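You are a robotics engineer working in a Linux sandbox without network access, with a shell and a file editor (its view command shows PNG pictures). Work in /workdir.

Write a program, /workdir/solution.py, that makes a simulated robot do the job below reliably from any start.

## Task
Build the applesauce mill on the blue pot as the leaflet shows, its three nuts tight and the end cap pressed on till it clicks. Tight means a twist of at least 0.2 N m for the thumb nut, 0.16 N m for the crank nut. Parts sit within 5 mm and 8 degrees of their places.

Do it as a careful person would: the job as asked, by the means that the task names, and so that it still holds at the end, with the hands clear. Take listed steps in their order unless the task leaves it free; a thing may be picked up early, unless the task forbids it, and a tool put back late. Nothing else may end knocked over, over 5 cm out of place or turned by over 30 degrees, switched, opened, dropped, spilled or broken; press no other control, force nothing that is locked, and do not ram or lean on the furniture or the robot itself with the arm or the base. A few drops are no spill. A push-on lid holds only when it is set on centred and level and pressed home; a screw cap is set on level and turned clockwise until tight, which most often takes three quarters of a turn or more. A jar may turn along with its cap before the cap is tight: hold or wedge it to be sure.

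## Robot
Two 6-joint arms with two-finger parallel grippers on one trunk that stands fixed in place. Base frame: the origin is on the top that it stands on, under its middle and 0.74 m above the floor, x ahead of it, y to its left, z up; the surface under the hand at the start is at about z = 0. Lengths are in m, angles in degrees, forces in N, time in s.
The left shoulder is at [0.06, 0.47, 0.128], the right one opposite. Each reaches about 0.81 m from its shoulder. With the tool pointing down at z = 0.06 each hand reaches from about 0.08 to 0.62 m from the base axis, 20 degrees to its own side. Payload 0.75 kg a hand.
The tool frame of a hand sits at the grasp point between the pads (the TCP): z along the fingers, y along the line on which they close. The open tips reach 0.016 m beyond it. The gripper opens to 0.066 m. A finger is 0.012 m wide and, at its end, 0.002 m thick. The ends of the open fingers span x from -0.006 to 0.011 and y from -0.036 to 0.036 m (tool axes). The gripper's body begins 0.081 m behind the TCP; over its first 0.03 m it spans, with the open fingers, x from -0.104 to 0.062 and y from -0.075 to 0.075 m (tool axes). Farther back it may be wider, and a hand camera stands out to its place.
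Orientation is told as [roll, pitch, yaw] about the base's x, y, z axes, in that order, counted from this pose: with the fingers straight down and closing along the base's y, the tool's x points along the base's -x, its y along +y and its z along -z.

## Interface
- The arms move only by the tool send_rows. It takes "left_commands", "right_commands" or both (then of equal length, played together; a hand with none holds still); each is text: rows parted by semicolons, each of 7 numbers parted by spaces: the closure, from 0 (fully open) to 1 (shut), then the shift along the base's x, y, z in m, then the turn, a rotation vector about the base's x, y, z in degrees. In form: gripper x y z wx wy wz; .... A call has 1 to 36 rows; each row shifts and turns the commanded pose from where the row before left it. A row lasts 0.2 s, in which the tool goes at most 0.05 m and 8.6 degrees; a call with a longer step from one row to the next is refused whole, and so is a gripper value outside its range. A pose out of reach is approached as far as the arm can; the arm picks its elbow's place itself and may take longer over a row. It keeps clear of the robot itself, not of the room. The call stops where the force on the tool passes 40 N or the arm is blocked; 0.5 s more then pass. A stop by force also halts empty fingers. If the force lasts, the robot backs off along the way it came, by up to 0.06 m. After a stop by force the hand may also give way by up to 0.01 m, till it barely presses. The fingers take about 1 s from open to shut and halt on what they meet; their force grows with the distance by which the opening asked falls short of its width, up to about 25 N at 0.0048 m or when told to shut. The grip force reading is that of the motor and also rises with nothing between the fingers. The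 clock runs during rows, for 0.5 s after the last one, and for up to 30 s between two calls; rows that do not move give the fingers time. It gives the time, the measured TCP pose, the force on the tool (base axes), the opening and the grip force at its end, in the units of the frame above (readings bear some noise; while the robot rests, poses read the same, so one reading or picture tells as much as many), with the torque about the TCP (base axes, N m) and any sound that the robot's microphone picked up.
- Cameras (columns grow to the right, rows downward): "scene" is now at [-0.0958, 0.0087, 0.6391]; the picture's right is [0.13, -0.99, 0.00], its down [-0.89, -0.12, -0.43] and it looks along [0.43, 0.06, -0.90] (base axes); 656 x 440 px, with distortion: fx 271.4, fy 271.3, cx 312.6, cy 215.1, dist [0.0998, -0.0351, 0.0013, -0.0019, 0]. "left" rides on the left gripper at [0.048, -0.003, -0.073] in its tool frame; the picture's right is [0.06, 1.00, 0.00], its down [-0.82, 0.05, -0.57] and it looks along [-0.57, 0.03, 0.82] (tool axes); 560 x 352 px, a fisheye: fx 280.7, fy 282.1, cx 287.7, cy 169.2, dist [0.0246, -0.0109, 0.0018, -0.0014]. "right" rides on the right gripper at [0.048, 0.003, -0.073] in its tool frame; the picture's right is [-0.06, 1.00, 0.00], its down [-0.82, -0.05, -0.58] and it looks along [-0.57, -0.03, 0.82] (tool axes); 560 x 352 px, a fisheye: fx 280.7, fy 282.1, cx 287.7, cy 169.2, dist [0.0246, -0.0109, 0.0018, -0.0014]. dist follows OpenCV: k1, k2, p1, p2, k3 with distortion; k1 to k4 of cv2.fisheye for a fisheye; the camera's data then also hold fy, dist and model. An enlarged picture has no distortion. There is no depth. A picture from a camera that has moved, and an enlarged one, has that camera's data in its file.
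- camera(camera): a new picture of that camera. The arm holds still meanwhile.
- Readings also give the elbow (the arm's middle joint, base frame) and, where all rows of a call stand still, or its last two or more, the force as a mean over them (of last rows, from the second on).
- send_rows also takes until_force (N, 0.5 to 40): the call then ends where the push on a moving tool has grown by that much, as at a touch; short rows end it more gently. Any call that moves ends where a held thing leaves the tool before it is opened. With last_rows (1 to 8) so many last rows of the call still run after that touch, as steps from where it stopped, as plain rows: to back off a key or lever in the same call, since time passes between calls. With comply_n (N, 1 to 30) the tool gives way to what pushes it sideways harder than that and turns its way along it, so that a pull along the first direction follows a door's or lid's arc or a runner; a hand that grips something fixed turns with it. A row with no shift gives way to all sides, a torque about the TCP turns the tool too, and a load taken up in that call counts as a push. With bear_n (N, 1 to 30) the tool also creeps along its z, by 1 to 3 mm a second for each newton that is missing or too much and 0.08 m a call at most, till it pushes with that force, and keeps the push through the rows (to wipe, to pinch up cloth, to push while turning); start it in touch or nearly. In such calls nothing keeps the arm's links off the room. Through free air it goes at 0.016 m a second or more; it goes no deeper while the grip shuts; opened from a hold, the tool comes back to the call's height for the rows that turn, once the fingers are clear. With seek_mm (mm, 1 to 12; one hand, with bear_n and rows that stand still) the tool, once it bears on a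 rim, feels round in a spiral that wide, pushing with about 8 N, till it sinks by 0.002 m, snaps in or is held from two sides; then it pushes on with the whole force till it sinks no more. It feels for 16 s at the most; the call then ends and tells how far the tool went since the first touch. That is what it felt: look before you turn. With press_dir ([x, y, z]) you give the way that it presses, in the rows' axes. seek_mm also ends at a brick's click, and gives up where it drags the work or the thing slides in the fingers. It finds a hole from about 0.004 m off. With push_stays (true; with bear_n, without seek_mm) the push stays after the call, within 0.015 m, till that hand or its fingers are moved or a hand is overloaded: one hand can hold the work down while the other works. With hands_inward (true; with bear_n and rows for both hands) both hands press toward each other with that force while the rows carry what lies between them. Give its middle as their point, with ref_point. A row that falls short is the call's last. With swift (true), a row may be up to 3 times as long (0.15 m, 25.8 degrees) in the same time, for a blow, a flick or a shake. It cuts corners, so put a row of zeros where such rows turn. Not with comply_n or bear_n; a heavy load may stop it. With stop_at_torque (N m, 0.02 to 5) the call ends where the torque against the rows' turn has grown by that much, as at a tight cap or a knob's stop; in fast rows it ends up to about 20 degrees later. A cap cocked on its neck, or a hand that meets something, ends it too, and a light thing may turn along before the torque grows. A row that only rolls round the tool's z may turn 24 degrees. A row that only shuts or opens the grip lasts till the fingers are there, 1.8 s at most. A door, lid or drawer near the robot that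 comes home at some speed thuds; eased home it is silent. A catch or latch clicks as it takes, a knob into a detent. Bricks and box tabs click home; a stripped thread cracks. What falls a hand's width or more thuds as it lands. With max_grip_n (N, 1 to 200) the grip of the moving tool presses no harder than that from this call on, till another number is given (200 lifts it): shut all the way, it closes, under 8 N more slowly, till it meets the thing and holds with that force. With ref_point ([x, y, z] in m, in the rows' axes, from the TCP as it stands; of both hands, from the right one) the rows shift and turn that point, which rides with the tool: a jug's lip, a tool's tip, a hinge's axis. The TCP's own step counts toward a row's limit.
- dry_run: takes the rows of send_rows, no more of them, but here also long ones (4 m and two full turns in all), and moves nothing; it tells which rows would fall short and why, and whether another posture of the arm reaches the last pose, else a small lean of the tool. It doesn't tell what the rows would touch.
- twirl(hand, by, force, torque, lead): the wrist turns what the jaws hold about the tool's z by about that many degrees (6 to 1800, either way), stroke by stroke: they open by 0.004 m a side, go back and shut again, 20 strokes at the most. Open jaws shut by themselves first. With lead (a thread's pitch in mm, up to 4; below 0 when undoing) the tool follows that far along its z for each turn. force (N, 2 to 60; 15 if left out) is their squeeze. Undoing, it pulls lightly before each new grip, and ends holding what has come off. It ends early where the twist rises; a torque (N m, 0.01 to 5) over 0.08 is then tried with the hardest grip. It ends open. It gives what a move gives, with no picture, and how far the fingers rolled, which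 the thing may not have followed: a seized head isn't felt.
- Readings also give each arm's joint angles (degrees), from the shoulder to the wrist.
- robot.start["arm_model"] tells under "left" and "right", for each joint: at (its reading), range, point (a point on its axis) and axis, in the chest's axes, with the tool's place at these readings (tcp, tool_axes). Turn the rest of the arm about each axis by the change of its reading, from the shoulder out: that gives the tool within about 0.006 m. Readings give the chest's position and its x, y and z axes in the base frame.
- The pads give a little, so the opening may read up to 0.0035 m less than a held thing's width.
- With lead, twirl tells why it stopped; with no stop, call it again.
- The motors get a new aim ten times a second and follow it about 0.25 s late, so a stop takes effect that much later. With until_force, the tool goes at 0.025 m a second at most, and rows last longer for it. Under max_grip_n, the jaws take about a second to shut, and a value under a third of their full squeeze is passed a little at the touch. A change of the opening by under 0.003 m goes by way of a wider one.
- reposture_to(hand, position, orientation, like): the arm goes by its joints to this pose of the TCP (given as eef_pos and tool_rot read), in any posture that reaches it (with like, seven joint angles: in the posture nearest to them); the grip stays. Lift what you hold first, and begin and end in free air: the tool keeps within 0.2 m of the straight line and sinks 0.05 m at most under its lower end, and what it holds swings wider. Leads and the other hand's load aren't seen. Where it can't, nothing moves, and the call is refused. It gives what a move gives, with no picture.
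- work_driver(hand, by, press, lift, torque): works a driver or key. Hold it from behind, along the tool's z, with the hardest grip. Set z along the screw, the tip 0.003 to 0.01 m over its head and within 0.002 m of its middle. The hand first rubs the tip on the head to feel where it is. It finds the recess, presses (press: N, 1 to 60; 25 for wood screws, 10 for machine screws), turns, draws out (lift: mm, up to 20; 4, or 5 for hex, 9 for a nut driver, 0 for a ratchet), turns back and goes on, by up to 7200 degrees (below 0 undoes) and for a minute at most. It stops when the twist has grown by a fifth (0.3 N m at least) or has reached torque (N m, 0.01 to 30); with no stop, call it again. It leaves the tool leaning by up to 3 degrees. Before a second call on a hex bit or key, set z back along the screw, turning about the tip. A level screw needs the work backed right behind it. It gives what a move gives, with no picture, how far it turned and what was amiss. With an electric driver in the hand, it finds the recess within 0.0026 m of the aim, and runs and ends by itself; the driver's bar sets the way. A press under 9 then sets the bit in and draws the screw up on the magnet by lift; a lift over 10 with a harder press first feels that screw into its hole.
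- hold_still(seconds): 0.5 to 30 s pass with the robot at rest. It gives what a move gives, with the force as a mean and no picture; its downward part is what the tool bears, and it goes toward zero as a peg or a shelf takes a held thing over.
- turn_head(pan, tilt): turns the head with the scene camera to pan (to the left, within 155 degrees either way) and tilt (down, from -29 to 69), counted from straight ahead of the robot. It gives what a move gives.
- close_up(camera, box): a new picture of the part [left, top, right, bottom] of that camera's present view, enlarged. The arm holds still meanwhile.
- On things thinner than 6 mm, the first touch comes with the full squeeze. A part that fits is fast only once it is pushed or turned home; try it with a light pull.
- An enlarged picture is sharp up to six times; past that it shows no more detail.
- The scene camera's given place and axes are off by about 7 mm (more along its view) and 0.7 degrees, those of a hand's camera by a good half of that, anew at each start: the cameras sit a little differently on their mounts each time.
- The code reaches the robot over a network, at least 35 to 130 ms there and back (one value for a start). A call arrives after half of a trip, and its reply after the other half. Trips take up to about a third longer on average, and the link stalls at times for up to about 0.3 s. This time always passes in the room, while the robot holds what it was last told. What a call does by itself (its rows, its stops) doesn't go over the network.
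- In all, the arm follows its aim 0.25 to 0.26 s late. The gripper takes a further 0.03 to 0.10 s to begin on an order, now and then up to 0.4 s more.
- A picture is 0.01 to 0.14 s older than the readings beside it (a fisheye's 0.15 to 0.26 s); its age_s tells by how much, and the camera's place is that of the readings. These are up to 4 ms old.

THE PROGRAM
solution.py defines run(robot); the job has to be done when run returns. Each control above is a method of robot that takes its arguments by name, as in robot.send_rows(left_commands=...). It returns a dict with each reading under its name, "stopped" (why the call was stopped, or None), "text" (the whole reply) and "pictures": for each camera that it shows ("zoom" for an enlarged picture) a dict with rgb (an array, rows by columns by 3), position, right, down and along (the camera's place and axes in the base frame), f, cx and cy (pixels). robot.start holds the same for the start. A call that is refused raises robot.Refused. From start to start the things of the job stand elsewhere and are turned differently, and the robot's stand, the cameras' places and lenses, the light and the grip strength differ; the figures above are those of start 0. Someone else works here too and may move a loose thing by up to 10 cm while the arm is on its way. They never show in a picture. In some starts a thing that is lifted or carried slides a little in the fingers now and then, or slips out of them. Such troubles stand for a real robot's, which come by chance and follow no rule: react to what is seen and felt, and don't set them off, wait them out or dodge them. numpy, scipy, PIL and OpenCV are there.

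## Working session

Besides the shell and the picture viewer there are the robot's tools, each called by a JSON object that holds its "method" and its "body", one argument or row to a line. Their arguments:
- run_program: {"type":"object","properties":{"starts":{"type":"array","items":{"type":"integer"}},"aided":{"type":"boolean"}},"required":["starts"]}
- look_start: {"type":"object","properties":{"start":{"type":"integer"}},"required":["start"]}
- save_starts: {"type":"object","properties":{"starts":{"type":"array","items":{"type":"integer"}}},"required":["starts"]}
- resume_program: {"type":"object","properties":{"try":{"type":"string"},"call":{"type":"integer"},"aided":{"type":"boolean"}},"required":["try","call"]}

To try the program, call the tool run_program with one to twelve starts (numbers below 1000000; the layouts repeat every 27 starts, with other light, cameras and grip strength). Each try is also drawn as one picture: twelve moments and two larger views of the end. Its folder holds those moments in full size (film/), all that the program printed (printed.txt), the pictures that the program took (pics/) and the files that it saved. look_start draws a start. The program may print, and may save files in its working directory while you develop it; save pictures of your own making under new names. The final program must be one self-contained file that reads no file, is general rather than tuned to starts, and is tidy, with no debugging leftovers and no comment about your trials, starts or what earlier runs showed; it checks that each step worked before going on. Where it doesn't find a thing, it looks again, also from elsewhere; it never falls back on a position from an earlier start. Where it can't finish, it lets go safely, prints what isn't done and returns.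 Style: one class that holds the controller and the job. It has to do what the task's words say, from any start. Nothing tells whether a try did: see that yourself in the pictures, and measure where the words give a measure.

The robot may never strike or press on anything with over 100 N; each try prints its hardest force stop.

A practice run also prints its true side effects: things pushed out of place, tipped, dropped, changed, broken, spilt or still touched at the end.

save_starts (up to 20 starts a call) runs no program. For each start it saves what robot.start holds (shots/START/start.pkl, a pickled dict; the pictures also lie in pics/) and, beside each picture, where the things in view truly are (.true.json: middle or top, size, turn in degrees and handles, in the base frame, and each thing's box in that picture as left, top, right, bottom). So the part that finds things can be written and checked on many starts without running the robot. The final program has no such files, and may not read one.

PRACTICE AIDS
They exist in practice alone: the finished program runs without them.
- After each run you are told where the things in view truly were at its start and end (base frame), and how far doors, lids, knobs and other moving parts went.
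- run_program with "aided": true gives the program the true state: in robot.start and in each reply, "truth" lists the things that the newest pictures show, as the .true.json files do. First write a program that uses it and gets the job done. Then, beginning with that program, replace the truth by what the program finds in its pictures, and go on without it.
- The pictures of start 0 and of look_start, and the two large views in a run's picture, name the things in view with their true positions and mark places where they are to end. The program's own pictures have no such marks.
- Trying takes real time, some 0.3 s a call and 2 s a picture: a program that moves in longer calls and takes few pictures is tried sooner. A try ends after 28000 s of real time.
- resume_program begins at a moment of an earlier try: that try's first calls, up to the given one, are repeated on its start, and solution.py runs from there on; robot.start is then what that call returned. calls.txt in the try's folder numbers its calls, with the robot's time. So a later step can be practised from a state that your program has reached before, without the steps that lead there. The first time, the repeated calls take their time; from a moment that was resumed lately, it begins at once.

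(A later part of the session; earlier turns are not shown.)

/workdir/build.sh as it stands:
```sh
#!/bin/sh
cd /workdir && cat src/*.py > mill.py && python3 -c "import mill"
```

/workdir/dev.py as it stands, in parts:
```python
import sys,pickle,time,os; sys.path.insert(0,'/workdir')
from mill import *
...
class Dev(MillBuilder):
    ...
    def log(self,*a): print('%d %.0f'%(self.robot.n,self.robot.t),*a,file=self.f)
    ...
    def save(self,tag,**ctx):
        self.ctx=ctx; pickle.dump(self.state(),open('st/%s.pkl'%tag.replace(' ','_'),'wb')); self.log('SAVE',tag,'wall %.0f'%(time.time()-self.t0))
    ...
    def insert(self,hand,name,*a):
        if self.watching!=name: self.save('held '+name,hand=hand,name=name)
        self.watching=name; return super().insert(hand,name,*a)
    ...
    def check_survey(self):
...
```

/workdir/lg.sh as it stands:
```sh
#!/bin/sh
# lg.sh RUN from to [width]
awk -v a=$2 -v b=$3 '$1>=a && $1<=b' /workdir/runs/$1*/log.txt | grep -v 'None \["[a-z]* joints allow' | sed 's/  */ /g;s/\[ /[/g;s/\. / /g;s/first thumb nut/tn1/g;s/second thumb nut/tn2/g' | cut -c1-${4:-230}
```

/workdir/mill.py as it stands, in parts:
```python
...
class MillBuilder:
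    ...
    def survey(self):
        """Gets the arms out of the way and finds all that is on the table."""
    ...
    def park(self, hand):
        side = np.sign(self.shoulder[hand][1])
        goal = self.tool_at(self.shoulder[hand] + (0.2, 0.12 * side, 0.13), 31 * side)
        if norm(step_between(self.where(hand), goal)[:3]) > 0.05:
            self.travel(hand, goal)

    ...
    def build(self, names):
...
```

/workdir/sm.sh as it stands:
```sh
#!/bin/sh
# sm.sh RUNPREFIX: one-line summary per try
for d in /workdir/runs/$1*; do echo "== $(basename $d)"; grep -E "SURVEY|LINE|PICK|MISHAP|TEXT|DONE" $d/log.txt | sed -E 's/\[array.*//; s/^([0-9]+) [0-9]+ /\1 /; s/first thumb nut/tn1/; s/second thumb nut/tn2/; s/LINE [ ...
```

```bash
cd /workdir && ./build.sh && cat > full.py <<'EOF'
import sys; sys.path.insert(0,'/workdir')
from dev import *
def run(robot):
    m=Dev(robot)
    try:
        m.survey(); m.check_survey(); m.build(list(m.PARTS))
        for h in m.HANDS: m.park(h)
        m.log('DONE all')
    except Exception as e:
        m.log('MISHAP',repr(e)); m.save('end'); raise
EOF
cp full.py solution.py
```

```text
(no output)
```

{"method": "run_program", "body": {
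  "starts": [126,127,128,129],
  "aided": true
}}

```text
start 126: the program crashed; ended at 490 s after 354 calls; force stops 0; side effects: none; picture: runs/025_start126/film.png
truly, at the start (base frame, m): enamel pot middle [0.348, 0.163, 0.04], turned -90.0 degrees; pot collar middle [0.277, -0.089, 0.009], turned -88.0 degrees; mill bowl middle [0.443, 0.395, 0.051], turned -90.0 degrees; sieve disc middle [0.139, 0.185, 0.011], turned 16.0 degrees; spindle middle [0.466, -0.288, 0.06], turned -81.0 degrees; sweep paddle middle [0.265, -0.256, 0.02], turned -99.0 degrees; spring middle [0.397, -0.289, 0.012], turned 31.0 degrees; thrust washer middle [0.4, 0.537, 0.004], turned -141.0 degrees; bridge bar middle [0.403, -0.064, 0.005], turned -89.0 degrees; bearing bush middle [0.208, 0.277, 0.009], turned -57.0 degrees; crank middle [0.489, -0.081, 0.025], turned 85.0 degrees; wooden grip middle [0.537, -0.151, 0.016], turned -92.0 degrees; thumb nut middle [0.22, 0.454, 0.007], turned 62.0 degrees; thumb nut middle [0.468, 0.191, 0.007], turned -43.0 degrees; crank nut middle [0.485, 0.056, 0.008], turned -133.0 degrees; end cap middle [0.464, -0.185, 0.008], turned -100.0 degrees
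truly, at the end (base frame, m): enamel pot middle [0.348, 0.163, 0.04], turned -90.0 degrees; pot collar middle [0.347, 0.162, 0.083], turned -43.0 degrees; mill bowl middle [0.345, 0.161, 0.125], turned -133.0 degrees; sieve disc middle [0.345, 0.162, 0.089], turned 50.0 degrees; spindle middle [0.345, 0.161, 0.139], turned 61.0 degrees; sweep paddle middle [0.345, 0.162, 0.102], turned -29.0 degrees; spring middle [0.346, 0.161, 0.134], turned 91.0 degrees; thrust washer middle [0.344, 0.161, 0.149], turned 54.0 degrees; bridge bar middle [0.343, 0.161, 0.158], turned -133.0 degrees; bearing bush middle [0.208, 0.277, 0.009], turned -57.0 degrees; crank middle [0.489, -0.081, 0.025], turned 85.0 degrees; wooden grip middle [0.537, -0.151, 0.016], turned -92.0 degrees; thumb nut middle [0.149, 0.448, 0.007], turned 71.0 degrees; thumb nut middle [0.468, 0.191, 0.007], turned -43.0 degrees; crank nut middle [0.485, 0.056, 0.008], turned -133.0 degrees; end cap middle [0.464, -0.185, 0.008], turned -100.0 degrees
Traceback (most recent call last):
  File "solution.py", line 6, in run
    m.survey(); m.check_survey(); m.build(list(m.PARTS))
                                  ~~~~~~~^^^^^^^^^^^^^^^
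  File "/workdir/mill.py", line 1448, in build
    self.add_part(name)
    ~~~~~~~~~~~~~^^^^^^
  File "/workdir/dev.py", line 100, in add_part
    self.save('before '+name); super().add_part(name)
                               ~~~~~~~~~~~~~~~~^^^^^^
  File "/workdir/mill.py", line 1336, in add_part
    hand, height = self.fetch(name), self.PARTS[name].entry
                   ~~~~~~~~~~^^^^^^
  File "/workdir/mill.py", line 1320, in fetch
    self.pick(hand, name, grasp)
    ~~~~~~~~~^^^^^^^^^^^^^^^^^^^
  File "/workdir/dev.py", line 86, in pick
    self.log('PICK',name,hand,'tilt %.0f'%(180-lean(grasp))); super().pick(hand,name,grasp)
                                                              ~~~~~~~~~~~~^^^^^^^^^^^^^^^^^
  File "/workdir/mill.py", line 1146, in pick
    raise Mishap(f'the {name} is not where it was')
RuntimeError: the first thumb nut is not where it was

start 127: the program crashed; ended at 973 s after 755 calls; force stops 0; side effects: none; picture: runs/025_start127/film.png
truly, at the start (base frame, m): enamel pot middle [0.334, 0.141, 0.04], turned -91.0 degrees; pot collar middle [0.25, -0.092, 0.009], turned -84.0 degrees; mill bowl middle [0.385, 0.434, 0.051], turned -98.0 degrees; sieve disc middle [0.121, 0.087, 0.011], turned 55.0 degrees; spindle middle [0.548, -0.186, 0.06], turned -90.0 degrees; sweep paddle middle [0.187, -0.282, 0.02], turned 117.0 degrees; spring middle [0.276, -0.325, 0.012], turned -146.0 degrees; thrust washer middle [0.043, 0.277, 0.004], turned 134.0 degrees; bridge bar middle [0.429, -0.116, 0.005], turned -101.0 degrees; bearing bush middle [0.19, 0.417, 0.009], turned 74.0 degrees; crank middle [0.527, -0.28, 0.025], turned 166.0 degrees; wooden grip middle [0.403, -0.289, 0.016], turned -84.0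 degrees; thumb nut middle [0.249, 0.509, 0.007], turned -120.0 degrees; thumb nut middle [0.249, 0.421, 0.007], turned -114.0 degrees; crank nut middle [0.457, 0.045, 0.008], turned 156.0 degrees; end cap middle [0.407, -0.367, 0.008], turned -22.0 degrees
truly, at the end (base frame, m): enamel pot middle [0.334, 0.14, 0.04], turned -92.0 degrees; pot collar middle [0.335, 0.139, 0.083], turned -40.0 degrees; mill bowl middle [0.336, 0.138, 0.125], turned -153.0 degrees; sieve disc middle [0.337, 0.137, 0.089], turned 64.0 degrees; spindle middle [0.337, 0.137, 0.139], turned -38.0 degrees; sweep paddle middle [0.337, 0.136, 0.102], turned 142.0 degrees; thrust washer middle [0.337, 0.137, 0.149], turned 155.0 degrees; bridge bar middle [0.336, 0.138, 0.158], turned -153.0 degrees; bearing bush middle [0.19, 0.417, 0.009], turned 74.0 degrees; crank middle [0.527, -0.28, 0.025], turned 166.0 degrees; wooden grip middle [0.403, -0.289, 0.016], turned -84.0 degrees; thumb nut middle [0.416, 0.179, 0.17], turned 144.0 degrees; thumb nut middle [0.256, 0.097, 0.17], turned 161.0 degrees; crank nut middle [0.457, 0.045, 0.008], turned 156.0 degrees; end cap middle [0.407, -0.367, 0.008], turned -22.0 degrees; yellow pop stick middle [0.28, -0.675, 0.047], turned -90.0 degrees
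Traceback (most recent call last):
  File "solution.py", line 6, in run
    m.survey(); m.check_survey(); m.build(list(m.PARTS))
                                  ~~~~~~~^^^^^^^^^^^^^^^
  File "/workdir/mill.py", line 1454, in build
    self.revolve('bar', self.heading('bar') + wrapped(self.heading('pot') - self.heading('bar'), 180))
    ~~~~~~~~~~~~^^^^^^^^^^^^^^^^^^^^^^^^^^^^^^^^^^^^^^^^^^^^^^^^^^^^^^^^^^^^^^^^^^^^^^^^^^^^^^^^^^^^^^
  File "/workdir/dev.py", line 96, in revolve
    self.save('revolve '+name); self.log('REVOLVE',name,round(self.heading(name)),round(heading)); super().revolve(name,heading)
                                                                                                   ~~~~~~~~~~~~~~~^^^^^^^^^^^^^^
  File "/workdir/mill.py", line 1394, in revolve
    self.grip_on_axis(handle, self.PARTS[handle].pads[0] + 1, roll)
    ~~~~~~~~~~~~~~~~~^^^^^^^^^^^^^^^^^^^^^^^^^^^^^^^^^^^^^^^^^^^^^^
  File "/workdir/mill.py", line 1374, in grip_on_axis
    raise Mishap(f'the {name} is not between the fingers')
RuntimeError: the bar is not between the fingers

start 128: the program ran to its end; ended at 1691 s after 1210 calls; force stops 0; side effects: none; picture: runs/025_start128/film.png
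truly, at the start (base frame, m): enamel pot middle [0.377, 0.072, 0.04], turned 92.0 degrees; pot collar middle [0.177, -0.111, 0.009], turned -74.0 degrees; mill bowl middle [0.378, 0.342, 0.051], turned 88.0 degrees; sieve disc middle [0.139, 0.067, 0.011], turned 94.0 degrees; spindle middle [0.584, -0.244, 0.06], turned -96.0 degrees; sweep paddle middle [0.146, -0.318, 0.02], turned -36.0 degrees; spring middle [0.435, -0.404, 0.012], turned -114.0 degrees; thrust washer middle [0.166, 0.197, 0.004], turned 61.0 degrees; bridge bar middle [0.387, -0.193, 0.005], turned -88.0 degrees; bearing bush middle [0.209, 0.37, 0.009], turned 138.0 degrees; crank middle [0.45, -0.106, 0.025], turned -93.0 degrees; wooden grip middle [0.313, -0.382, 0.016], turned -115.0 degrees; thumb nut middle [0.088, 0.234, 0.007], turned 144.0 degrees; thumb nut middle [0.233, 0.192, 0.007], turned -53.0 degrees; crank nut middle [0.46, -0.343, 0.008], turned 142.0 degrees; end cap middle [0.363, -0.367, 0.008], turned -116.0 degrees
truly, at the end (base frame, m): enamel pot middle [0.377, 0.072, 0.04], turned 92.0 degrees; pot collar middle [0.376, 0.073, 0.083], turned -60.0 degrees; mill bowl middle [0.374, 0.073, 0.125], turned 91.0 degrees; sieve disc middle [0.374, 0.071, 0.089], turned 175.0 degrees; spindle middle [0.374, 0.073, 0.139], turned -3.0 degrees; sweep paddle middle [0.374, 0.072, 0.102], turned 87.0 degrees; spring middle [0.374, 0.073, 0.134], turned -7.0 degrees; thrust washer middle [0.374, 0.073, 0.149], turned 104.0 degrees; bridge bar middle [0.374, 0.073, 0.158], turned -89.0 degrees; bearing bush middle [0.373, 0.073, 0.163], turned -100.0 degrees; crank middle [0.372, 0.106, 0.196], turned 92.0 degrees; wooden grip middle [0.371, 0.136, 0.194], turned -96.0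 degrees; thumb nut middle [0.372, 0.163, 0.17], turned -159.0 degrees; thumb nut middle [0.376, -0.017, 0.17], turned 22.0 degrees; crank nut middle [0.373, 0.075, 0.19], turned -175.0 degrees; end cap middle [0.371, 0.137, 0.219], turned -58.0 degrees

start 129: the program crashed; ended at 260 s after 182 calls; force stops 0; side effects: none; picture: runs/025_start129/film.png
truly, at the start (base frame, m): enamel pot middle [0.403, 0.091, 0.04], turned -178.0 degrees; pot collar middle [0.316, -0.095, 0.009], turned -90.0 degrees; mill bowl middle [0.443, 0.395, 0.051], turned -90.0 degrees; sieve disc middle [0.265, 0.275, 0.011], turned -113.0 degrees; spindle middle [0.521, -0.274, 0.06], turned -73.0 degrees; sweep paddle middle [0.126, -0.237, 0.02], turned -68.0 degrees; spring middle [0.596, -0.237, 0.012], turned -57.0 degrees; thrust washer middle [0.422, 0.211, 0.004], turned 104.0 degrees; bridge bar middle [0.446, -0.11, 0.005], turned -90.0 degrees; bearing bush middle [0.145, 0.313, 0.009], turned 87.0 degrees; crank middle [0.502, -0.07, 0.025], turned -90.0 degrees; wooden grip middle [0.502, -0.175, 0.016], turned 1.0 degrees; thumb nut middle [0.184, 0.57, 0.007], turned -26.0 degrees; thumb nut middle [0.237, 0.401, 0.007], turned -20.0 degrees; crank nut middle [0.63, -0.169, 0.008], turned -68.0 degrees; end cap middle [0.409, -0.336, 0.008], turned -14.0 degrees
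truly, at the end (base frame, m): enamel pot middle [0.403, 0.091, 0.04], turned -178.0 degrees; pot collar middle [0.403, 0.091, 0.083], turned -12.0 degrees; mill bowl middle [0.403, 0.091, 0.125], turned -138.0 degrees; sieve disc middle [0.404, 0.093, 0.089], turned -120.0 degrees; spindle middle [0.404, 0.093, 0.139], turned 40.0 degrees; sweep paddle middle [0.162, -0.317, 0.02], turned -69.0 degrees; spring middle [0.596, -0.237, 0.012], turned -57.0 degrees; thrust washer middle [0.422, 0.211, 0.004], turned 104.0 degrees; bridge bar middle [0.446, -0.11, 0.005], turned -90.0 degrees; bearing bush middle [0.145, 0.313, 0.009], turned 87.0 degrees; crank middle [0.502, -0.07, 0.025], turned -90.0 degrees; wooden grip middle [0.502, -0.175, 0.016], turned 1.0 degrees; thumb nut middle [0.184, 0.57, 0.007], turned -26.0 degrees; thumb nut middle [0.237, 0.401, 0.007], turned -20.0 degrees; crank nut middle [0.63, -0.169, 0.008], turned -68.0 degrees; end cap middle [0.409, -0.336, 0.008], turned -14.0 degrees
Traceback (most recent call last):
  File "solution.py", line 6, in run
    m.survey(); m.check_survey(); m.build(list(m.PARTS))
                                  ~~~~~~~^^^^^^^^^^^^^^^
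  File "/workdir/mill.py", line 1448, in build
    self.add_part(name)
    ~~~~~~~~~~~~~^^^^^^
  File "/workdir/dev.py", line 100, in add_part
    self.save('before '+name); super().add_part(name)
                               ~~~~~~~~~~~~~~~~^^^^^^
  File "/workdir/mill.py", line 1336, in add_part
    hand, height = self.fetch(name), self.PARTS[name].entry
                   ~~~~~~~~~~^^^^^^
  File "/workdir/mill.py", line 1331, in fetch
    self.pick(hand, name, grasp)
    ~~~~~~~~~^^^^^^^^^^^^^^^^^^^
  File "/workdir/dev.py", line 86, in pick
    self.log('PICK',name,hand,'tilt %.0f'%(180-lean(grasp))); super().pick(hand,name,grasp)
                                                              ~~~~~~~~~~~~^^^^^^^^^^^^^^^^^
  File "/workdir/mill.py", line 1146, in pick
    raise Mishap(f'the {name} is not where it was')
RuntimeError: the paddle is not where it was
```

View /workdir/runs/025_start128/film.png

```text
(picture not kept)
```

```bash
cd /workdir; ./sm.sh 025; grep SAVE runs/025_start128/log.txt | tr '\n' ';'
```

```text
== 025_start126
38 SURVEY [] ;38 collar l0;54 L6;66 bowl l21;83 L18;97 sieve l0;114 L10;127 spindle r45;143 L16;158 paddle r0;175 paddle l0;193 L111;217 spring r0;232 spring l0;247 L71;268 washer l0;285 L48;298 L10;311 bar l15;328 L39;350 tn1 l0;354 MISHAP RuntimeError('the tn1 is not where it was');
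== 025_start127
33 SURVEY [] ;33 collar l0;49 L6;62 bowl l21;79 L18;96 sieve l0;113 L10;126 spindle r45;141 L16;156 paddle r0;174 paddle l0;191 L111;215 spring r0;232 spring l0;250 L71;266 L3.9;279 washer l0;295 L48;306 L10;316 L11.5;330 bar r0;347 bar l0;363 L39;386 tn1 l0;401 L11;578 DONE tight tn1;578 tn2 l0;592 L11;603 L10.0;613 L11.0;626 L10.8;633 L10.8;749 DONE tight tn2;755 MISHAP RuntimeError('the bar is not between the fingers');
== 025_start128
33 SURVEY [] ;33 collar l0;49 L6;56 L10.6;63 L10.8;76 L12.8;88 bowl l21;103 L18;110 L21.3;127 sieve l0;144 L10;151 L11.9;166 spindle r30;182 L16;206 paddle r0;224 paddle l15;242 L111;276 spring r0;294 spring l15;308 L71;327 L23.0;341 washer l0;355 L48;366 L10;379 bar r0;395 bar l0;412 L39;429 tn1 l0;442 L11;584 DONE tight tn1;584 tn2 l0;601 L11;610 L11.6;749 DONE tight tn2;775 bush l15;791 L39;799 L10;808 L8.8;815 L7.7;824 L8.9;832 L9.0;844 crank r0;860 crank l0;875 L20;889 crank nut r0;905 crank nut l0;923 L11;1079 DONE tight crank nut;1110 grip r0;1128 grip l0;1145 L41;1162 cap r0;1180 cap l0;1197 L9;1210 DONE all;
== 025_start129
55 SURVEY ['tn2 MISSING'] ;55 collar l0;72 L6;84 bowl l21;98 L18;110 sieve l0;127 L10;140 spindle r45;155 L16;162 L27.5;178 paddle r0;182 MISHAP RuntimeError('the paddle is not where it was');
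33 15 SAVE before collar wall 50;44 48 SAVE held collar wall 66;88 98 SAVE before bowl wall 116;98 111 SAVE held bowl wall 129;127 146 SAVE before sieve wall 166;139 165 SAVE held sieve wall 180;166 200 SAVE before spindle wall 219;177 216 SAVE held spindle wall 233;196 245 SAVE before paddle wall 264;237 302 SAVE held paddle wall 307;276 354 SAVE before spring wall 355;303 406 SAVE held spring wall 397;341 453 SAVE before washer wall 447;350 468 SAVE held washer wall 459;379 507 SAVE before bar wall 500;407 560 SAVE held bar wall 541;429 594 SAVE before first thumb nut wall 570;437 608 SAVE held first thumb nut wall 580;451 626 SAVE tighten first thumb nut wall 599;584 792 SAVE before second thumb nut wall 863;596 811 SAVE held second thumb nut wall 879;622 841 SAVE tighten second thumb nut wall 918;749 1000 SAVE revolve bar wall 1196;774 1032 SAVE before bush wall 1237;786 1048 SAVE held bush wall 1249;844 1116 SAVE before crank wall 1359;870 1174 SAVE held crank wall 1403;889 1201 SAVE before crank nut wall 1436;918 1256 SAVE held crank nut wall 1479;932 1273 SAVE revolve crank wall 1499;954 1312 SAVE tighten crank nut wall 1537;1081 1477 SAVE revolve crank wall 1832;1110 1517 SAVE before grip wall 1888;1140 1579 SAVE held grip wall 1933;1162 1608 SAVE before cap wall 1968;1192 1665 SAVE held cap wall 2013;1210 1691 SAVE revolve crank wall 2046;
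```

```bash
cd /workdir && ./lg.sh 025_start128 451 584 150 | grep -vE "roll 12 .* T -?0.0|^[0-9]+ [0-9]+ off" | cut -c1-170 | head -90
```

```text
451 626 PIC 451 left bowl q0.83 s1.1 n108; collar q0.76 s0.7 n37; bar q0.87 s2.1 n171; paddle q0.81 s1.4 n36; tn1 q0.61 s0.5 n216
451 626 TRUE pot [0.377, 0.072, 0.04] yaw 92.0 tilt 0 [0.0, 0.08] | est [379.8 73.5 0.5] yaw 91.1 tilt 0.3
451 626 TRUE collar [0.378, 0.073, 0.083] yaw -59.0 tilt 0 [0.074, 0.092] | est [381 73.5 74 ] yaw 13.4 tilt 0.3
451 626 TRUE bowl [0.379, 0.073, 0.125] yaw 40.0 tilt 0 [0.074, 0.175] | est [381.8 73.3 74 ] yaw 39.6 tilt 0.3
451 626 TRUE sieve [0.378, 0.072, 0.089] yaw 119.0 tilt 0 [0.078, 0.1] | est [381 72.8 78 ] yaw 24.6 tilt 0.3
451 626 TRUE spindle [0.378, 0.073, 0.139] yaw -65.0 tilt 0 [0.084, 0.193] | est [381 72.8 84 ] yaw 21.8 tilt 1.6
451 626 TRUE paddle [0.378, 0.073, 0.102] yaw 23.0 tilt 0 [0.082, 0.122] | est [380.9 72.7 82 ] yaw -158.3 tilt 1.6
451 626 TRUE spring [0.378, 0.072, 0.134] yaw -78.0 tilt 0 [0.122, 0.145] | est [381.5 73.7 122 ] yaw 37.3 tilt 1.6
451 626 TRUE washer [0.379, 0.073, 0.149] yaw 40.0 tilt 0 [0.145, 0.152] | est [381.9 74.3 145 ] yaw -23.7 tilt 1.6
451 626 TRUE bar [0.379, 0.073, 0.158] yaw -140.0 tilt 0 [0.153, 0.163] | est [381.5 73.1 154 ] yaw 39.8 tilt 0.3
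451 626 TRUE tn1 [0.448, 0.131, 0.176] yaw -170.0 tilt 0 [0.169, 0.183] | est [450.8 130.4 169.7] yaw 39.8 tilt 0.3
451 626 TRUE tn1 [0.233, 0.192, 0.007] yaw -53.0 tilt 0 [0.0, 0.014] | est [450.8 130.4 169.7] yaw 39.8 tilt 0.3
451 626 SAVE tighten tn1 wall 599
452 628 roll -160 to -150 T -0.00 lead [0 0.6 -1.1 0.1 1 -0.7] 0.0405
453 628 PIC 453 left bowl q0.87 s1.1 n96; collar q0.93 s1.4 n40; bar q0.84 s3.9 n171; paddle q0.94 s1.1 n32; tn1 q0.50 s1.8 n183
454 630 mv l 3 err [2.1 -0.9 -2.9] lead [0.2 -0.7 0.4 -0.1 -0.1 0.1] F [13.1, -13.3, 7.0] op 0.0405
455 631 mv l 1 err [-0 -0.1 -4.9] lead [0.1 -0.7 -0.1 -0 0.2 0.1] F [17.2, -16.1, 7.2] op 0.0405
456 632 mv l 1 err [-0 0.4 -1.8] lead [-0 -0.7 -0.4 0.1 -0 0.1] F [-1.5, 0.7, -6.6] op 0.0405
457 634 mv l 2 err [-0.9 -0.2 -1.3] lead [-0.1 -0.7 0.1 0.1 -0.1 -0.1] F [16.7, -14.3, 6.6] op 0.0405
458 634 PIC 458 left bowl q0.85 s1.4 n61; collar q0.91 s1.5 n36; bar q0.90 s2.8 n144; paddle q0.93 s0.6 n30; tn1 q0.53 s1.5 n237
459 635 mv l 1 err [-1.1 0.5 -1.1] lead [0.2 -0.6 0 -0.1 -0.2 -0.1] F [16.9, -15.3, 5.8] op 0.0405
460 636 mv l 1 err [0.1 -0.3 3.9] lead [0.2 -0.2 0.3 -0.1 -0.2 -0.1] F [-8.1, 6.1, -6.6] op 0.0405
461 637 mv l 1 err [1.5 -0.5 3.1] lead [-0 0 0.4 0.1 0 -0.1] F [4.5, -3.7, 1.4] op 0.0405
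463 642 roll 300 to 150 T 0.06 lead [-0 0 -0.2 -0.2 0.5 0.4] 0.0232
465 646 roll -300 to -150 T 0.01 lead [-0 0.2 -0.1 0.1 0.3 -0.6] 0.0402
466 646 PIC 466 left bowl q0.84 s1.2 n62; collar q0.93 s1.7 n35; bar q0.90 s3.1 n148; paddle q0.98 s0.3 n33; tn1 q0.54 s1.4 n236
467 648 mv l 1 err [-0.9 0.9 1.3] lead [-0.2 0.7 0 0.1 0.2 -0.1] F [-7.8, 7.6, -4.3] op 0.0402
468 649 mv l 1 err [-0.4 0.6 2.4] lead [-0.2 0.7 -0.4 0.1 0.2 -0.1] F [-14.2, 14.2, -7.8] op 0.0402
469 650 mv l 1 err [-0.7 -0.5 1.2] lead [-0 0.7 -0.4 -0.1 0.1 -0 ] F [-9.6, 8.6, -3.7] op 0.0402
471 655 roll 300 to 150 T 0.04 lead [0.1 -0.4 0.5 -0.2 -0.3 1 ] 0.0248
473 659 roll -300 to -150 T -0.00 lead [-0 -0.3 0.3 -0 0.1 -0.8] 0.0408
474 659 PIC 474 left bowl q0.92 s2.0 n59; collar q0.93 s1.2 n31; bar q0.83 s2.0 n136; paddle q0.97 s0.8 n32; tn1 q0.52 s2.6 n237
476 665 roll 300 to 150 T 0.01 lead [0.1 -0.5 0.7 -0.2 -0.4 0.6] 0.0232
478 669 roll -300 to -150 T -0.01 lead [-0 -0.4 0.5 0 -0.2 -0.8] 0.0402
479 669 PIC 479 left bowl q0.89 s2.0 n65; collar q0.93 s1.6 n33; bar q0.86 s1.9 n132; paddle q0.97 s0.6 n33; tn1 q0.51 s1.8 n238
480 671 mv l 1 err [0.3 0.7 -0.8] lead [0.1 -0.7 0.1 -0.1 -0.1 -0.1] F [-6.4, 5.7, -6.3] op 0.0402
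482 676 roll 300 to 150 T 0.08 lead [0.1 -0.1 0.1 -0.1 -0.1 0.8] 0.0232
484 680 roll -300 to -150 T -0.02 lead [-0 -0 0.2 0.1 0.1 -0.6] 0.0402
485 680 PIC 485 left bowl q0.58 s0.6 n44; collar q0.92 s2.2 n38; bar q0.90 s2.4 n137; paddle q0.96 s0.3 n33; tn1 q0.57 s0.4 n237
486 681 mv l 1 err [0.5 -0.7 -0.5] lead [-0.2 -0.7 0.4 0.1 -0.2 -0.1] F [9.4, -8.4, 3.7] op 0.0402
488 686 roll 300 to 150 T 0.02 lead [0.2 0.2 -0.7 -0.3 0.5 1 ] 0.0246
490 691 roll -300 to -150 T 0.01 lead [-0 -0 -0.2 -0 0.4 -0.6] 0.0408
491 691 PIC 491 left bowl q0.82 s1.1 n64; collar q0.87 s1.6 n36; bar q0.84 s1.6 n135; paddle q0.98 s0.2 n32; tn1 q0.58 s1.5 n237
492 692 mv l 1 err [-0.6 0.7 -5.6] lead [-0.2 -0.7 -0.4 -0.1 0.2 -0.1] F [17.2, -14.8, 6.5] op 0.0405
493 693 mv l 1 err [-1 0.7 -1.6] lead [-0.1 -0.7 -0.4 -0.1 -0.1 0.1] F [-3.4, 4.8, -7.0] op 0.0408
494 694 mv l 1 err [-0.1 -0.9 -1.3] lead [-0 -0.7 -0.4 -0 0.1 0.1] F [12.3, -11.3, 3.7] op 0.0408
498 698 roll 11 to -115 T 0.04 lead [-0 0 -0 0.1 -0 0.6] 0.0243
500 701 roll 11 to -91 T 0.05 lead [0.1 0 -0 0.1 -0.2 0.7] 0.0235
502 703 roll 11 to -68 T 0.02 lead [0 0.1 -0.1 0.2 -0.1 0.7] 0.0235
507 709 roll 11 to -10 T 0.10 lead [0 0 0.1 -0 -0.6 0.4] 0.0235
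508 710 roll 10 to 0 T 0.02 lead [0 0 0.1 -0.1 -0.4 0.8] 0.0232
511 713 roll 11 to 35 T 0.02 lead [0 0 0.1 -0.2 -0.7 0.5] 0.0232
520 723 roll 11 to 141 T 0.04 lead [0 0.1 -0.2 -0.2 -0 0.4] 0.0232
523 729 roll -303 to -150 T -0.02 lead [0 0.2 -0.2 0.1 0.2 -0.5] 0.0402
524 729 PIC 524 left bowl q0.66 s0.7 n59; collar q0.90 s1.6 n35; bar q0.86 s1.7 n165; paddle q0.91 s0.4 n32; tn1 q0.58 s1.2 n182
525 730 mv l 1 err [-1.3 0.3 -2.8] lead [-0.2 -0.7 -0 0.1 0.1 0.1] F [17.2, -15.4, 5.9] op 0.0402
526 731 mv l 1 err [-0.6 0.9 -1.5] lead [-0.1 -0.7 -0.4 -0.1 0 0.1] F [2.5, -1.0, -3.5] op 0.0402
527 732 mv l 1 err [1.2 -0.5 2.9] lead [0.2 -0.5 0.1 -0.1 -0.1 0.1] F [8.1, -7.2, 2.0] op 0.0402
531 737 roll 11 to -114 T 0.07 lead [0.1 0 0.2 0.2 -0.2 0.1] 0.0235
532 738 roll 11 to -103 T 0.05 lead [0.1 -0 0.3 0.2 -0.3 0.4] 0.0235
534 740 roll 10 to -81 T 0.07 lead [0.2 -0 0.5 0.2 -0.5 0.3] 0.0235
535 741 roll 11 to -70 T 0.05 lead [0.2 -0 0.5 0.3 -0.5 0.2] 0.0235
540 746 roll 11 to -11 T 0.06 lead [0.2 0.1 0.5 0.2 -0.5 0.4] 0.0232
548 755 roll 11 to 83 T 0.00 lead [0.2 -0.1 0.8 -0 -0.6 0.1] 0.0232
554 762 roll 11 to 153 T 0.08 lead [0.1 0.1 -0 -0.2 0.2 0.5] 0.0232
556 767 roll -303 to -150 T -0.02 lead [-0 0.1 0.1 0.1 0.2 -0.8] 0.0402
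557 767 PIC 557 left bowl q0.73 s1.4 n69; collar q0.90 s1.2 n33; bar q0.84 s1.6 n142; paddle q0.96 s0.3 n32; tn1 q0.61 s1.4 n183
558 768 mv l 1 err [0.3 -0.2 6.1] lead [0.1 0.7 -0.3 -0.1 0.2 -0.1] F [-14.4, 13.1, -7.2] op 0.0402
559 769 mv l 1 err [-0.5 0.5 2.5] lead [0 0.7 -0.2 0.1 0.1 -0.1] F [-2.1, 1.4, 2.8] op 0.0402
560 770 mv l 1 err [-0.7 0.5 -3.3] lead [-0.2 0.4 -0.4 0.1 -0 -0.1] F [-15.2, 13.4, -8.5] op 0.0402
562 772 roll 12 to -138 T 0.10 lead [0.1 0 -0 -0.2 -0.2 0.2] 0.0246
563 773 roll 10 to -127 T 0.02 lead [0.1 -0 0 -0.2 -0.2 0.6] 0.0246
564 774 roll 12 to -115 T 0.14 lead [-0 -0 0 -0.1 -0.3 0.3] 0.0246
565 775 roll 8 to -108 T 0.12 lead [-0 -0.1 0.2 -0.1 -0.4 0.5] 0.0246
566 776 roll 9 to -98 T 0.10 lead [-0.1 -0.1 0.2 0 -0.4 0.8] 0.0246
567 778 roll 10 to -88 T 0.17 lead [-0 -0 0 0.1 -0.2 0.6] 0.0246
568 778 roll 7 to -82 T 0.18 lead [-0 -0.1 0.2 0.1 -0.4 0.7] 0.0246
569 780 roll 6 to -76 T 0.20 lead [-0 -0.2 0.3 0.1 -0.5 0.7] 0.0246
570 780 roll 6 to -70 T 0.19 lead [-0 -0.1 0.3 0.1 -0.5 0.9] 0.0246
571 781 roll 6 to -64 T 0.27 lead [0 -0.2 0.4 0.1 -0.5 1 ] 0.0246
572 782 roll 2 to -62 T 0.41 lead [0.1 -0.3 0.5 0 -0.5 1.7] 0.0246
573 783 roll 0 to -62 T 0.32 lead [0.1 -0.2 0.3 -0.1 -0.4 1.5] 0.0246
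574 784 roll 0 to -62 T 0.19 lead [0.2 -0.3 0.5 -0.1 -0.5 1 ] 0.0246
575 784 roll 0 to -62 T 0.26 lead [0.1 -0.3 0.4 0.1 -0.5 0.8] 0.0246
576 785 roll 3 to -59 T 0.29 lead [0.1 -0.3 0.6 0.2 -0.6 1.2] 0.0246
577 786 roll 2 to -57 T 0.28 lead [0 -0.3 0.6 0.3 -0.5 1.2] 0.0246
578 787 roll 2 to -55 T 0.41 lead [0.1 -0.3 0.7 0.2 -0.5 1.6] 0.0246
579 788 roll 0 to -55 T 0.36 lead [0.1 -0.4 0.8 0.3 -0.6 1.4] 0.0246
580 788 roll 0 to -55 T 0.33 lead [0.1 -0.4 0.8 0.3 -0.6 1.3] 0.0246
581 789 roll 0 to -55 T 0.30 lead [0.1 -0.4 0.8 0.3 -0.6 1.3] 0.0246
```

```bash
cd /workdir && ./lg.sh 025_start128 932 1110 190 | grep -vE "roll 12 .* T -?0.0|^[0-9]+ [0-9]+ off|PIC" | cut -c1-150 | head -120
```

```text
932 1273 TRUE pot [0.377, 0.072, 0.04] yaw 92.0 tilt 0 [0.0, 0.08] | est [382.3 71.2 0.4] yaw 91.3 tilt 0.3
932 1273 TRUE collar [0.377, 0.072, 0.083] yaw -60.0 tilt 0 [0.074, 0.092] | est [384.7 70.1 73.9] yaw 13.5 tilt 0.3
932 1273 TRUE bowl [0.375, 0.072, 0.125] yaw 92.0 tilt 0 [0.074, 0.175] | est [378.1 71 73.9] yaw 91.3 tilt 0.3
932 1273 TRUE sieve [0.375, 0.071, 0.089] yaw 171.0 tilt 0 [0.078, 0.1] | est [378.6 70.9 77.9] yaw 76.4 tilt 0.3
932 1273 TRUE spindle [0.375, 0.071, 0.139] yaw -14.0 tilt 0 [0.084, 0.193] | est [378.5 70.8 83.9] yaw 81.5 tilt 0.2
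932 1273 TRUE paddle [0.375, 0.071, 0.102] yaw 76.0 tilt 0 [0.082, 0.122] | est [378.6 70.8 81.9] yaw -102.6 tilt 0.2
932 1273 TRUE spring [0.376, 0.072, 0.134] yaw -25.0 tilt 0 [0.122, 0.145] | est [378.4 70.8 121.9] yaw 96.9 tilt 0.2
932 1273 TRUE washer [0.376, 0.072, 0.149] yaw 92.0 tilt 0 [0.145, 0.152] | est [378.3 70.8 144.9] yaw 35.9 tilt 0.2
932 1273 TRUE bar [0.375, 0.072, 0.158] yaw -89.0 tilt 0 [0.153, 0.163] | est [377.7 70.8 153.9] yaw 91.3 tilt 0.3
932 1273 TRUE bush [0.375, 0.071, 0.163] yaw -112.0 tilt 0 [0.154, 0.172] | est [378.3 70.8 154.4] yaw 117.3 tilt 0.2
932 1273 TRUE crank [0.384, 0.103, 0.194] yaw 76.0 tilt 9 [0.163, 0.225] | est [378.2 70.8 173.2] yaw 75.8 tilt 0.2
932 1273 TRUE tn1 [0.373, 0.162, 0.17] yaw -159.0 tilt 0 [0.163, 0.177] | est [375.5 160.8 164.7] yaw 91.5 tilt 0.3
932 1273 TRUE tn1 [0.377, -0.018, 0.17] yaw 22.0 tilt 0 [0.163, 0.177] | est [375.5 160.8 164.7] yaw 91.5 tilt 0.3
932 1273 TRUE crank nut [0.376, 0.071, 0.196] yaw 163.0 tilt 0 [0.189, 0.204] | est [378.1 70.7 190.7] yaw 21.9 tilt 0.2
932 1273 SAVE revolve crank wall 1499
932 1273 REVOLVE crank 76 185
933 1275 roll -10 to 53 T -0.03 lead [0.1 0.3 0.2 -0.1 -0.3 0.1] 0.0427
935 1277 mv l 3 err [0.4 0.3 -3.7] lead [0.2 0.6 -0.1 -0.1 0 0.1] F [-8.9, 11.1, -5.3] op 0.0427
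936 1278 mv l 1 err [0.5 0.5 -2.5] lead [0 -0.4 -0.4 0.1 0 0.1] F [-5.3, 5.0, -5.6] op 0.0427
937 1279 mv l 1 err [0.9 -2.1 -6.5] lead [-0.1 -0.7 0.4 0.1 -0.2 0.1] F [14.8, -18.7, 7.5] op 0.0427
938 1280 mv l 1 err [1.3 0.1 -2 ] lead [0 -0.7 0.4 0.1 -0.1 0 ] F [14.5, -18.2, 7.8] op 0.0427
940 1282 mv l 1 err [-0.3 -0.2 0.1] lead [-0.2 -0.7 0.4 0 -0.2 -0 ] F [14.3, -18.5, 8.1] op 0.0427
942 1288 roll -109 to -56 T -0.04 lead [-0.1 0.6 -1 0.4 0.8 -0.3] 0.0267
944 1291 mv l 5 err [-0.9 -0.2 -4.6] lead [0 0.7 -0.4 0.1 0.2 -0 ] F [-5.2, 6.7, -7.6] op 0.0418
946 1297 mv l 20 err [1.3 4.3 22 ] lead [-0.2 -0.7 0.4 0.1 -0.2 -0.1] F [6.2, 2.7, 4.7] op 0.0418
947 1305 mv r 30 err [7.2 -5 5.8] lead [0.2 0.7 -0.2 -0.1 0.1 0.1] F [0.0, 0.5, 3.8] op 0.0494
949 1307 mv r 5 err [-0 1.1 -3.3] lead [-0.1 0.5 0.4 -0.1 0.2 0.1] F [-0.7, 1.6, 4.7] op 0.0494
950 1308 mv r 1 err [0.3 1.4 -2.5] lead [-0 -0.5 0.2 0.1 0.2 -0.1] F [0.1, 8.2, 0.6] op 0.0494
951 1309 mv r 1 err [0 0 -1.6] lead [0.1 -0.7 -0.4 0.1 -0 -0.1] F [1.3, -4.9, -2.8] op 0.0494
953 1311 mv r 3 err [0 -0.7 1.5] lead [-0.2 0.7 -0.3 -0.1 -0.2 0.1] F [-1.3, -7.2, 1.6] op 0.0494
954 1312 SAVE tighten crank nut wall 1537
955 1318 mv l 20 err [-4.3 -1.3 -5.8] lead [0.2 0.7 -0.4 0.1 0.2 0.1] F [-11.5, 16.3, -9.7] op 0.0418
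957 1319 mv l 2 err [-2.2 -1.7 0.1] lead [0.2 0.5 0.4 0 -0.2 0.1] F [1.4, -3.1, 5.1] op 0.0418
958 1320 mv l 1 err [-0.1 0.7 -1.1] lead [0.1 -0.6 0.4 -0.1 -0.1 0.1] F [-10.7, 12.7, -8.5] op 0.0418
959 1322 mv l 2 err [1.7 -1.8 -5.1] lead [0 -0.7 0.4 -0.1 -0.2 0 ] F [10.9, -15.7, 6.4] op 0.0418
960 1323 mv l 1 err [0.9 -1.2 -5.5] lead [0 -0.7 0.2 -0.1 0.2 -0.1] F [13.2, -17.1, 7.4] op 0.0418
961 1324 mv l 1 err [0.2 -0.7 -0 ] lead [0.2 -0.6 -0.4 -0.1 0.1 -0.1] F [2.2, -4.3, -3.3] op 0.0418
963 1325 mv l 1 err [-0.4 0.1 0.1] lead [0.1 -0.7 0.4 -0 -0.1 -0.1] F [12.6, -18.7, 7.5] op 0.0418
965 1331 roll 300 to 150 T 0.09 lead [0.2 0.1 0.3 -0.1 0 0.7] 0.0267
967 1335 roll -300 to -150 T -0.02 lead [0.1 0 0.7 0.2 -0.3 -0.5] 0.0427
969 1337 mv l 1 err [-0.1 -0.6 1.1] lead [0.2 0.6 0.4 0.1 -0.1 0 ] F [2.8, -5.8, 3.6] op 0.0427
971 1342 roll 300 to 150 T 0.06 lead [0 0.1 0.3 -0.1 -0.2 0.9] 0.0251
973 1347 roll -300 to -150 T 0.00 lead [-0.1 0.2 -0.1 0.1 0.1 -0.5] 0.0421
975 1348 mv l 1 err [-0.9 -0.3 1.1] lead [-0 0.7 -0.4 -0.1 0.1 0 ] F [-2.5, 3.2, -1.8] op 0.0421
976 1349 mv l 1 err [-1.1 0 6.4] lead [0.2 0.7 0 -0.1 -0.1 0.1] F [-11.4, 15.8, -8.7] op 0.0421
977 1350 mv l 1 err [-0.1 -0.4 0.8] lead [0.2 0.5 0.4 -0 -0.1 0.1] F [-2.8, 3.6, 0.7] op 0.0421
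979 1356 roll 300 to 150 T 0.02 lead [-0.1 -0.2 0.5 0.1 -0.4 0.6] 0.0267
981 1360 roll -300 to -150 T -0.01 lead [-0.1 -0.2 0.4 -0.1 -0.3 -0.9] 0.0416
983 1362 mv l 1 err [0.5 -0.8 -4.4] lead [-0.2 -0.7 0.4 -0 -0.2 -0.1] F [11.6, -15.8, 6.7] op 0.0416
984 1362 mv l 1 err [-0.4 0 -4.6] lead [-0.2 -0.6 -0.4 0.1 0.2 -0.1] F [10.0, -10.6, 3.2] op 0.0416
985 1364 mv l 1 err [-0.7 0.4 -1 ] lead [-0.2 0.1 -0.4 0.1 0.1 -0 ] F [-5.4, 5.7, -7.3] op 0.0416
987 1369 roll 300 to 150 T 0.08 lead [0.1 -0.1 0.8 -0.2 -0.8 0.8] 0.0248
989 1373 roll -300 to -150 T -0.02 lead [-0.1 -0.1 0.6 -0 -0.7 -0.7] 0.0418
991 1375 mv l 1 err [0.5 -1.2 -0.6] lead [-0.1 -0.7 0.4 -0.1 -0.1 0.1] F [12.8, -17.4, 6.4] op 0.0418
992 1376 mv l 1 err [0.1 0.7 0.2] lead [-0 -0.6 0.3 -0.1 -0.2 0.1] F [13.6, -17.6, 7.6] op 0.0418
994 1381 roll 300 to 150 T 0.01 lead [-0 0 0.6 -0.2 -0.7 0.8] 0.0267
996 1385 roll -300 to -150 T -0.01 lead [-0.1 0.2 -0.1 -0.2 -0 -0.8] 0.0418
998 1387 mv l 1 err [-0.7 0.6 -2.3] lead [-0 -0.5 0.1 -0.1 -0.2 -0.1] F [13.6, -18.1, 6.9] op 0.0418
999 1388 mv l 1 err [-0.7 0.9 0.5] lead [0.1 -0.4 -0.4 0 -0 0 ] F [2.4, -2.4, -3.5] op 0.0418
1000 1389 mv l 1 err [0.1 -0.5 5.4] lead [-0.1 0.7 0.2 0.1 -0 0.1] F [-8.7, 11.6, -8.1] op 0.0418
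1002 1394 roll 300 to 150 T 0.07 lead [0 -0 0.9 -0.1 -0.6 0.8] 0.0248
1004 1398 roll -300 to -150 T -0.07 lead [-0.1 0.1 0.2 0.2 -0.1 -0.6] 0.0418
1006 1400 mv l 1 err [-0.8 -0.1 5.2] lead [0 0.7 0.2 0.1 0.2 0.1] F [4.3, -5.2, 6.3] op 0.0418
1007 1401 mv l 1 err [0.6 -0.3 1.8] lead [0.1 0.7 -0.4 0.1 0.2 0.1] F [-11.9, 15.1, -8.4] op 0.0418
1008 1402 mv l 1 err [0.1 -0.4 1.5] lead [-0.1 0.7 -0.1 0.1 0.1 0.1] F [-0.8, 0.4, 1.3] op 0.0418
1010 1404 roll 10 to -140 T 0.04 lead [-0 0 0.3 0.1 -0.6 0.2] 0.0267
1011 1405 roll 11 to -129 T -0.01 lead [-0 -0.1 0.5 0.1 -0.6 0.1] 0.0267
1013 1407 roll 11 to -107 T 0.06 lead [-0.1 -0.1 0.4 0.2 -0.4 0.4] 0.0267
1014 1408 roll 9 to -97 T 0.06 lead [-0 -0 0.4 0.1 -0.4 0.3] 0.0267
1015 1409 roll 10 to -88 T 0.08 lead [-0 -0 0.4 0.2 -0.4 0.5] 0.0267
1016 1410 roll 9 to -79 T 0.07 lead [-0.1 -0 0.3 0.3 -0.3 0.4] 0.0267
1017 1411 roll 9 to -70 T 0.07 lead [-0.1 -0.1 0.4 0.3 -0.4 0.4] 0.0267
1018 1412 roll 9 to -60 T 0.05 lead [-0.1 -0.1 0.4 0.3 -0.4 0.3] 0.0267
1019 1413 roll 10 to -50 T 0.04 lead [-0.1 -0.2 0.5 0.3 -0.5 0.5] 0.0267
1020 1414 roll 10 to -40 T 0.06 lead [-0.1 -0.2 0.5 0.3 -0.5 0.4] 0.0267
1021 1415 roll 10 to -30 T 0.05 lead [-0.1 -0.2 0.5 0.4 -0.5 0.5] 0.0267
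1022 1416 roll 10 to -20 T 0.02 lead [-0.1 -0.2 0.5 0.4 -0.6 0.2] 0.0267
1023 1417 roll 11 to -9 T 0.06 lead [-0.1 -0.2 0.5 0.4 -0.6 0 ] 0.0267
1024 1418 roll 9 to 0 T 0.05 lead [-0.1 -0.2 0.5 0.3 -0.8 0.4] 0.0267
1025 1420 roll 10 to 10 T 0.04 lead [-0.1 -0.2 0.5 0.4 -0.7 0.4] 0.0267
1026 1420 roll 11 to 21 T 0.09 lead [-0.1 -0.1 0.4 0.4 -0.6 0.1] 0.0267
1027 1422 roll 8 to 29 T 0.07 lead [-0.1 -0.2 0.6 0.4 -0.9 0.2] 0.0267
1028 1422 roll 9 to 38 T 0.03 lead [-0.1 -0.2 0.6 0.3 -0.8 0.1] 0.0267
1029 1424 roll 11 to 49 T 0.01 lead [-0.1 -0.3 0.7 0.3 -1 0.1] 0.0267
1031 1426 roll 9 to 70 T 0.05 lead [-0.1 -0.3 0.7 0.4 -0.8 0.2] 0.0267
1032 1426 roll 10 to 80 T 0.04 lead [-0.1 -0.3 0.7 0.3 -0.9 0.3] 0.0267
1033 1428 roll 10 to 90 T 0.02 lead [-0.1 -0.4 0.9 0.3 -1.1 0.3] 0.0267
1034 1429 roll 11 to 102 T 0.03 lead [-0.1 -0.4 0.9 0.2 -1 0.5] 0.0267
1035 1430 roll 11 to 112 T 0.06 lead [-0.1 -0.4 0.9 0.2 -1 0.3] 0.0267
1036 1431 roll 9 to 122 T 0.05 lead [-0.1 -0.5 1 0.2 -1.2 0.3] 0.0267
1037 1432 roll 10 to 132 T 0.04 lead [-0 -0.5 1 0.1 -1.1 0.5] 0.0267
1038 1433 roll 11 to 143 T 0.09 lead [-0 -0.5 0.8 0.1 -0.8 0.3] 0.0267
1039 1434 roll 8 to 151 T 0.06 lead [-0 -0.6 0.9 0.2 -0.9 0.1] 0.0267
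1041 1438 roll -301 to -150 T 0.00 lead [-0.1 -0.4 0.4 0.1 -0.4 -0.8] 0.0418
1043 1440 mv l 1 err [0.4 -0.9 -3.7] lead [-0.2 -0.7 0.4 -0 -0.1 -0 ] F [9.0, -10.9, 4.6] op 0.0418
1044 1441 mv l 1 err [-0.2 -0.4 -5 ] lead [-0.1 -0.7 0.4 0.1 -0.2 -0.1] F [6.0, -8.0, 1.0] op 0.0418
1045 1442 mv l 1 err [-0.5 0.3 0.4] lead [0 -0.2 -0.4 0.1 0.2 -0.1] F [13.7, -17.6, 6.2] op 0.0418
1047 1444 roll 10 to -140 T 0.09 lead [-0.1 0.1 -0.1 0 0.1 0.7] 0.0251
1048 1445 roll 8 to -132 T 0.04 lead [-0.1 0.2 -0.3 0 0.3 0.5] 0.0251
1049 1446 roll 11 to -121 T 0.07 lead [-0.1 0.4 -0.7 -0 0.6 0.3] 0.0251
1050 1447 roll 9 to -112 T 0.07 lead [-0.1 0.5 -0.8 0 0.5 0.5] 0.0251
1051 1448 roll 9 to -103 T 0.09 lead [-0.1 0.5 -0.5 -0.1 0.2 0.6] 0.0251
1052 1449 roll 8 to -94 T 0.04 lead [-0.1 0.5 -0.4 0 0.1 0.3] 0.0251
1053 1450 roll 10 to -84 T 0.04 lead [-0.1 0.5 -0.4 -0 0.2 0.4] 0.0251
1054 1451 roll 10 to -74 T 0.10 lead [-0.1 0.5 -0.4 -0 0.3 0.4] 0.0251
1055 1452 roll 8 to -66 T 0.08 lead [-0.2 0.5 -0.4 0 0.2 0.4] 0.0251
1056 1453 roll 9 to -57 T 0.06 lead [-0.2 0.5 -0.4 0 0.3 0.6] 0.0251
1057 1454 roll 10 to -47 T 0.06 lead [-0.2 0.6 -0.6 0 0.4 0.3] 0.0251
1058 1455 roll 9 to -38 T 0.12 lead [-0.2 0.6 -0.6 0 0.5 0.9] 0.0251
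1059 1456 roll 7 to -31 T 0.23 lead [-0.1 0.6 -0.5 -0 0.4 1 ] 0.0251
1060 1457 roll 2 to -29 T 0.23 lead [-0.1 0.6 -0.6 0 0.4 0.8] 0.0251
1061 1458 roll 2 to -27 T 0.29 lead [-0.1 0.5 -0.4 -0 0.3 1 ] 0.0251
1062 1459 roll 0 to -27 T 0.20 lead [-0.1 0.5 -0.4 -0 0.3 0.7] 0.0251
1063 1459 roll 0 to -27 T 0.17 lead [-0.1 0.5 -0.4 -0 0.3 0.6] 0.0251
1064 1460 roll 0 to -27 T 0.18 lead [-0.1 0.6 -0.5 0.1 0.4 0.6] 0.0251
1065 1461 roll 4 to -23 T 0.28 lead [-0.2 0.6 -0.6 0.3 0.5 1.2] 0.0251
1066 1462 roll 0 to -23 T 0.23 lead [-0.2 0.7 -0.6 0.3 0.5 0.9] 0.0248
1067 1463 roll 0 to -23 T 0.22 lead [-0.2 0.7 -0.6 0.3 0.5 0.9] 0.0248
1068 1464 roll 0 to -23 T 0.23 lead [-0.2 0.6 -0.6 0.3 0.4 0.9] 0.0248
1069 1464 roll 2 to -21 T 0.29 lead [-0.1 0.6 -0.5 0.2 0.4 1.1] 0.0248
```

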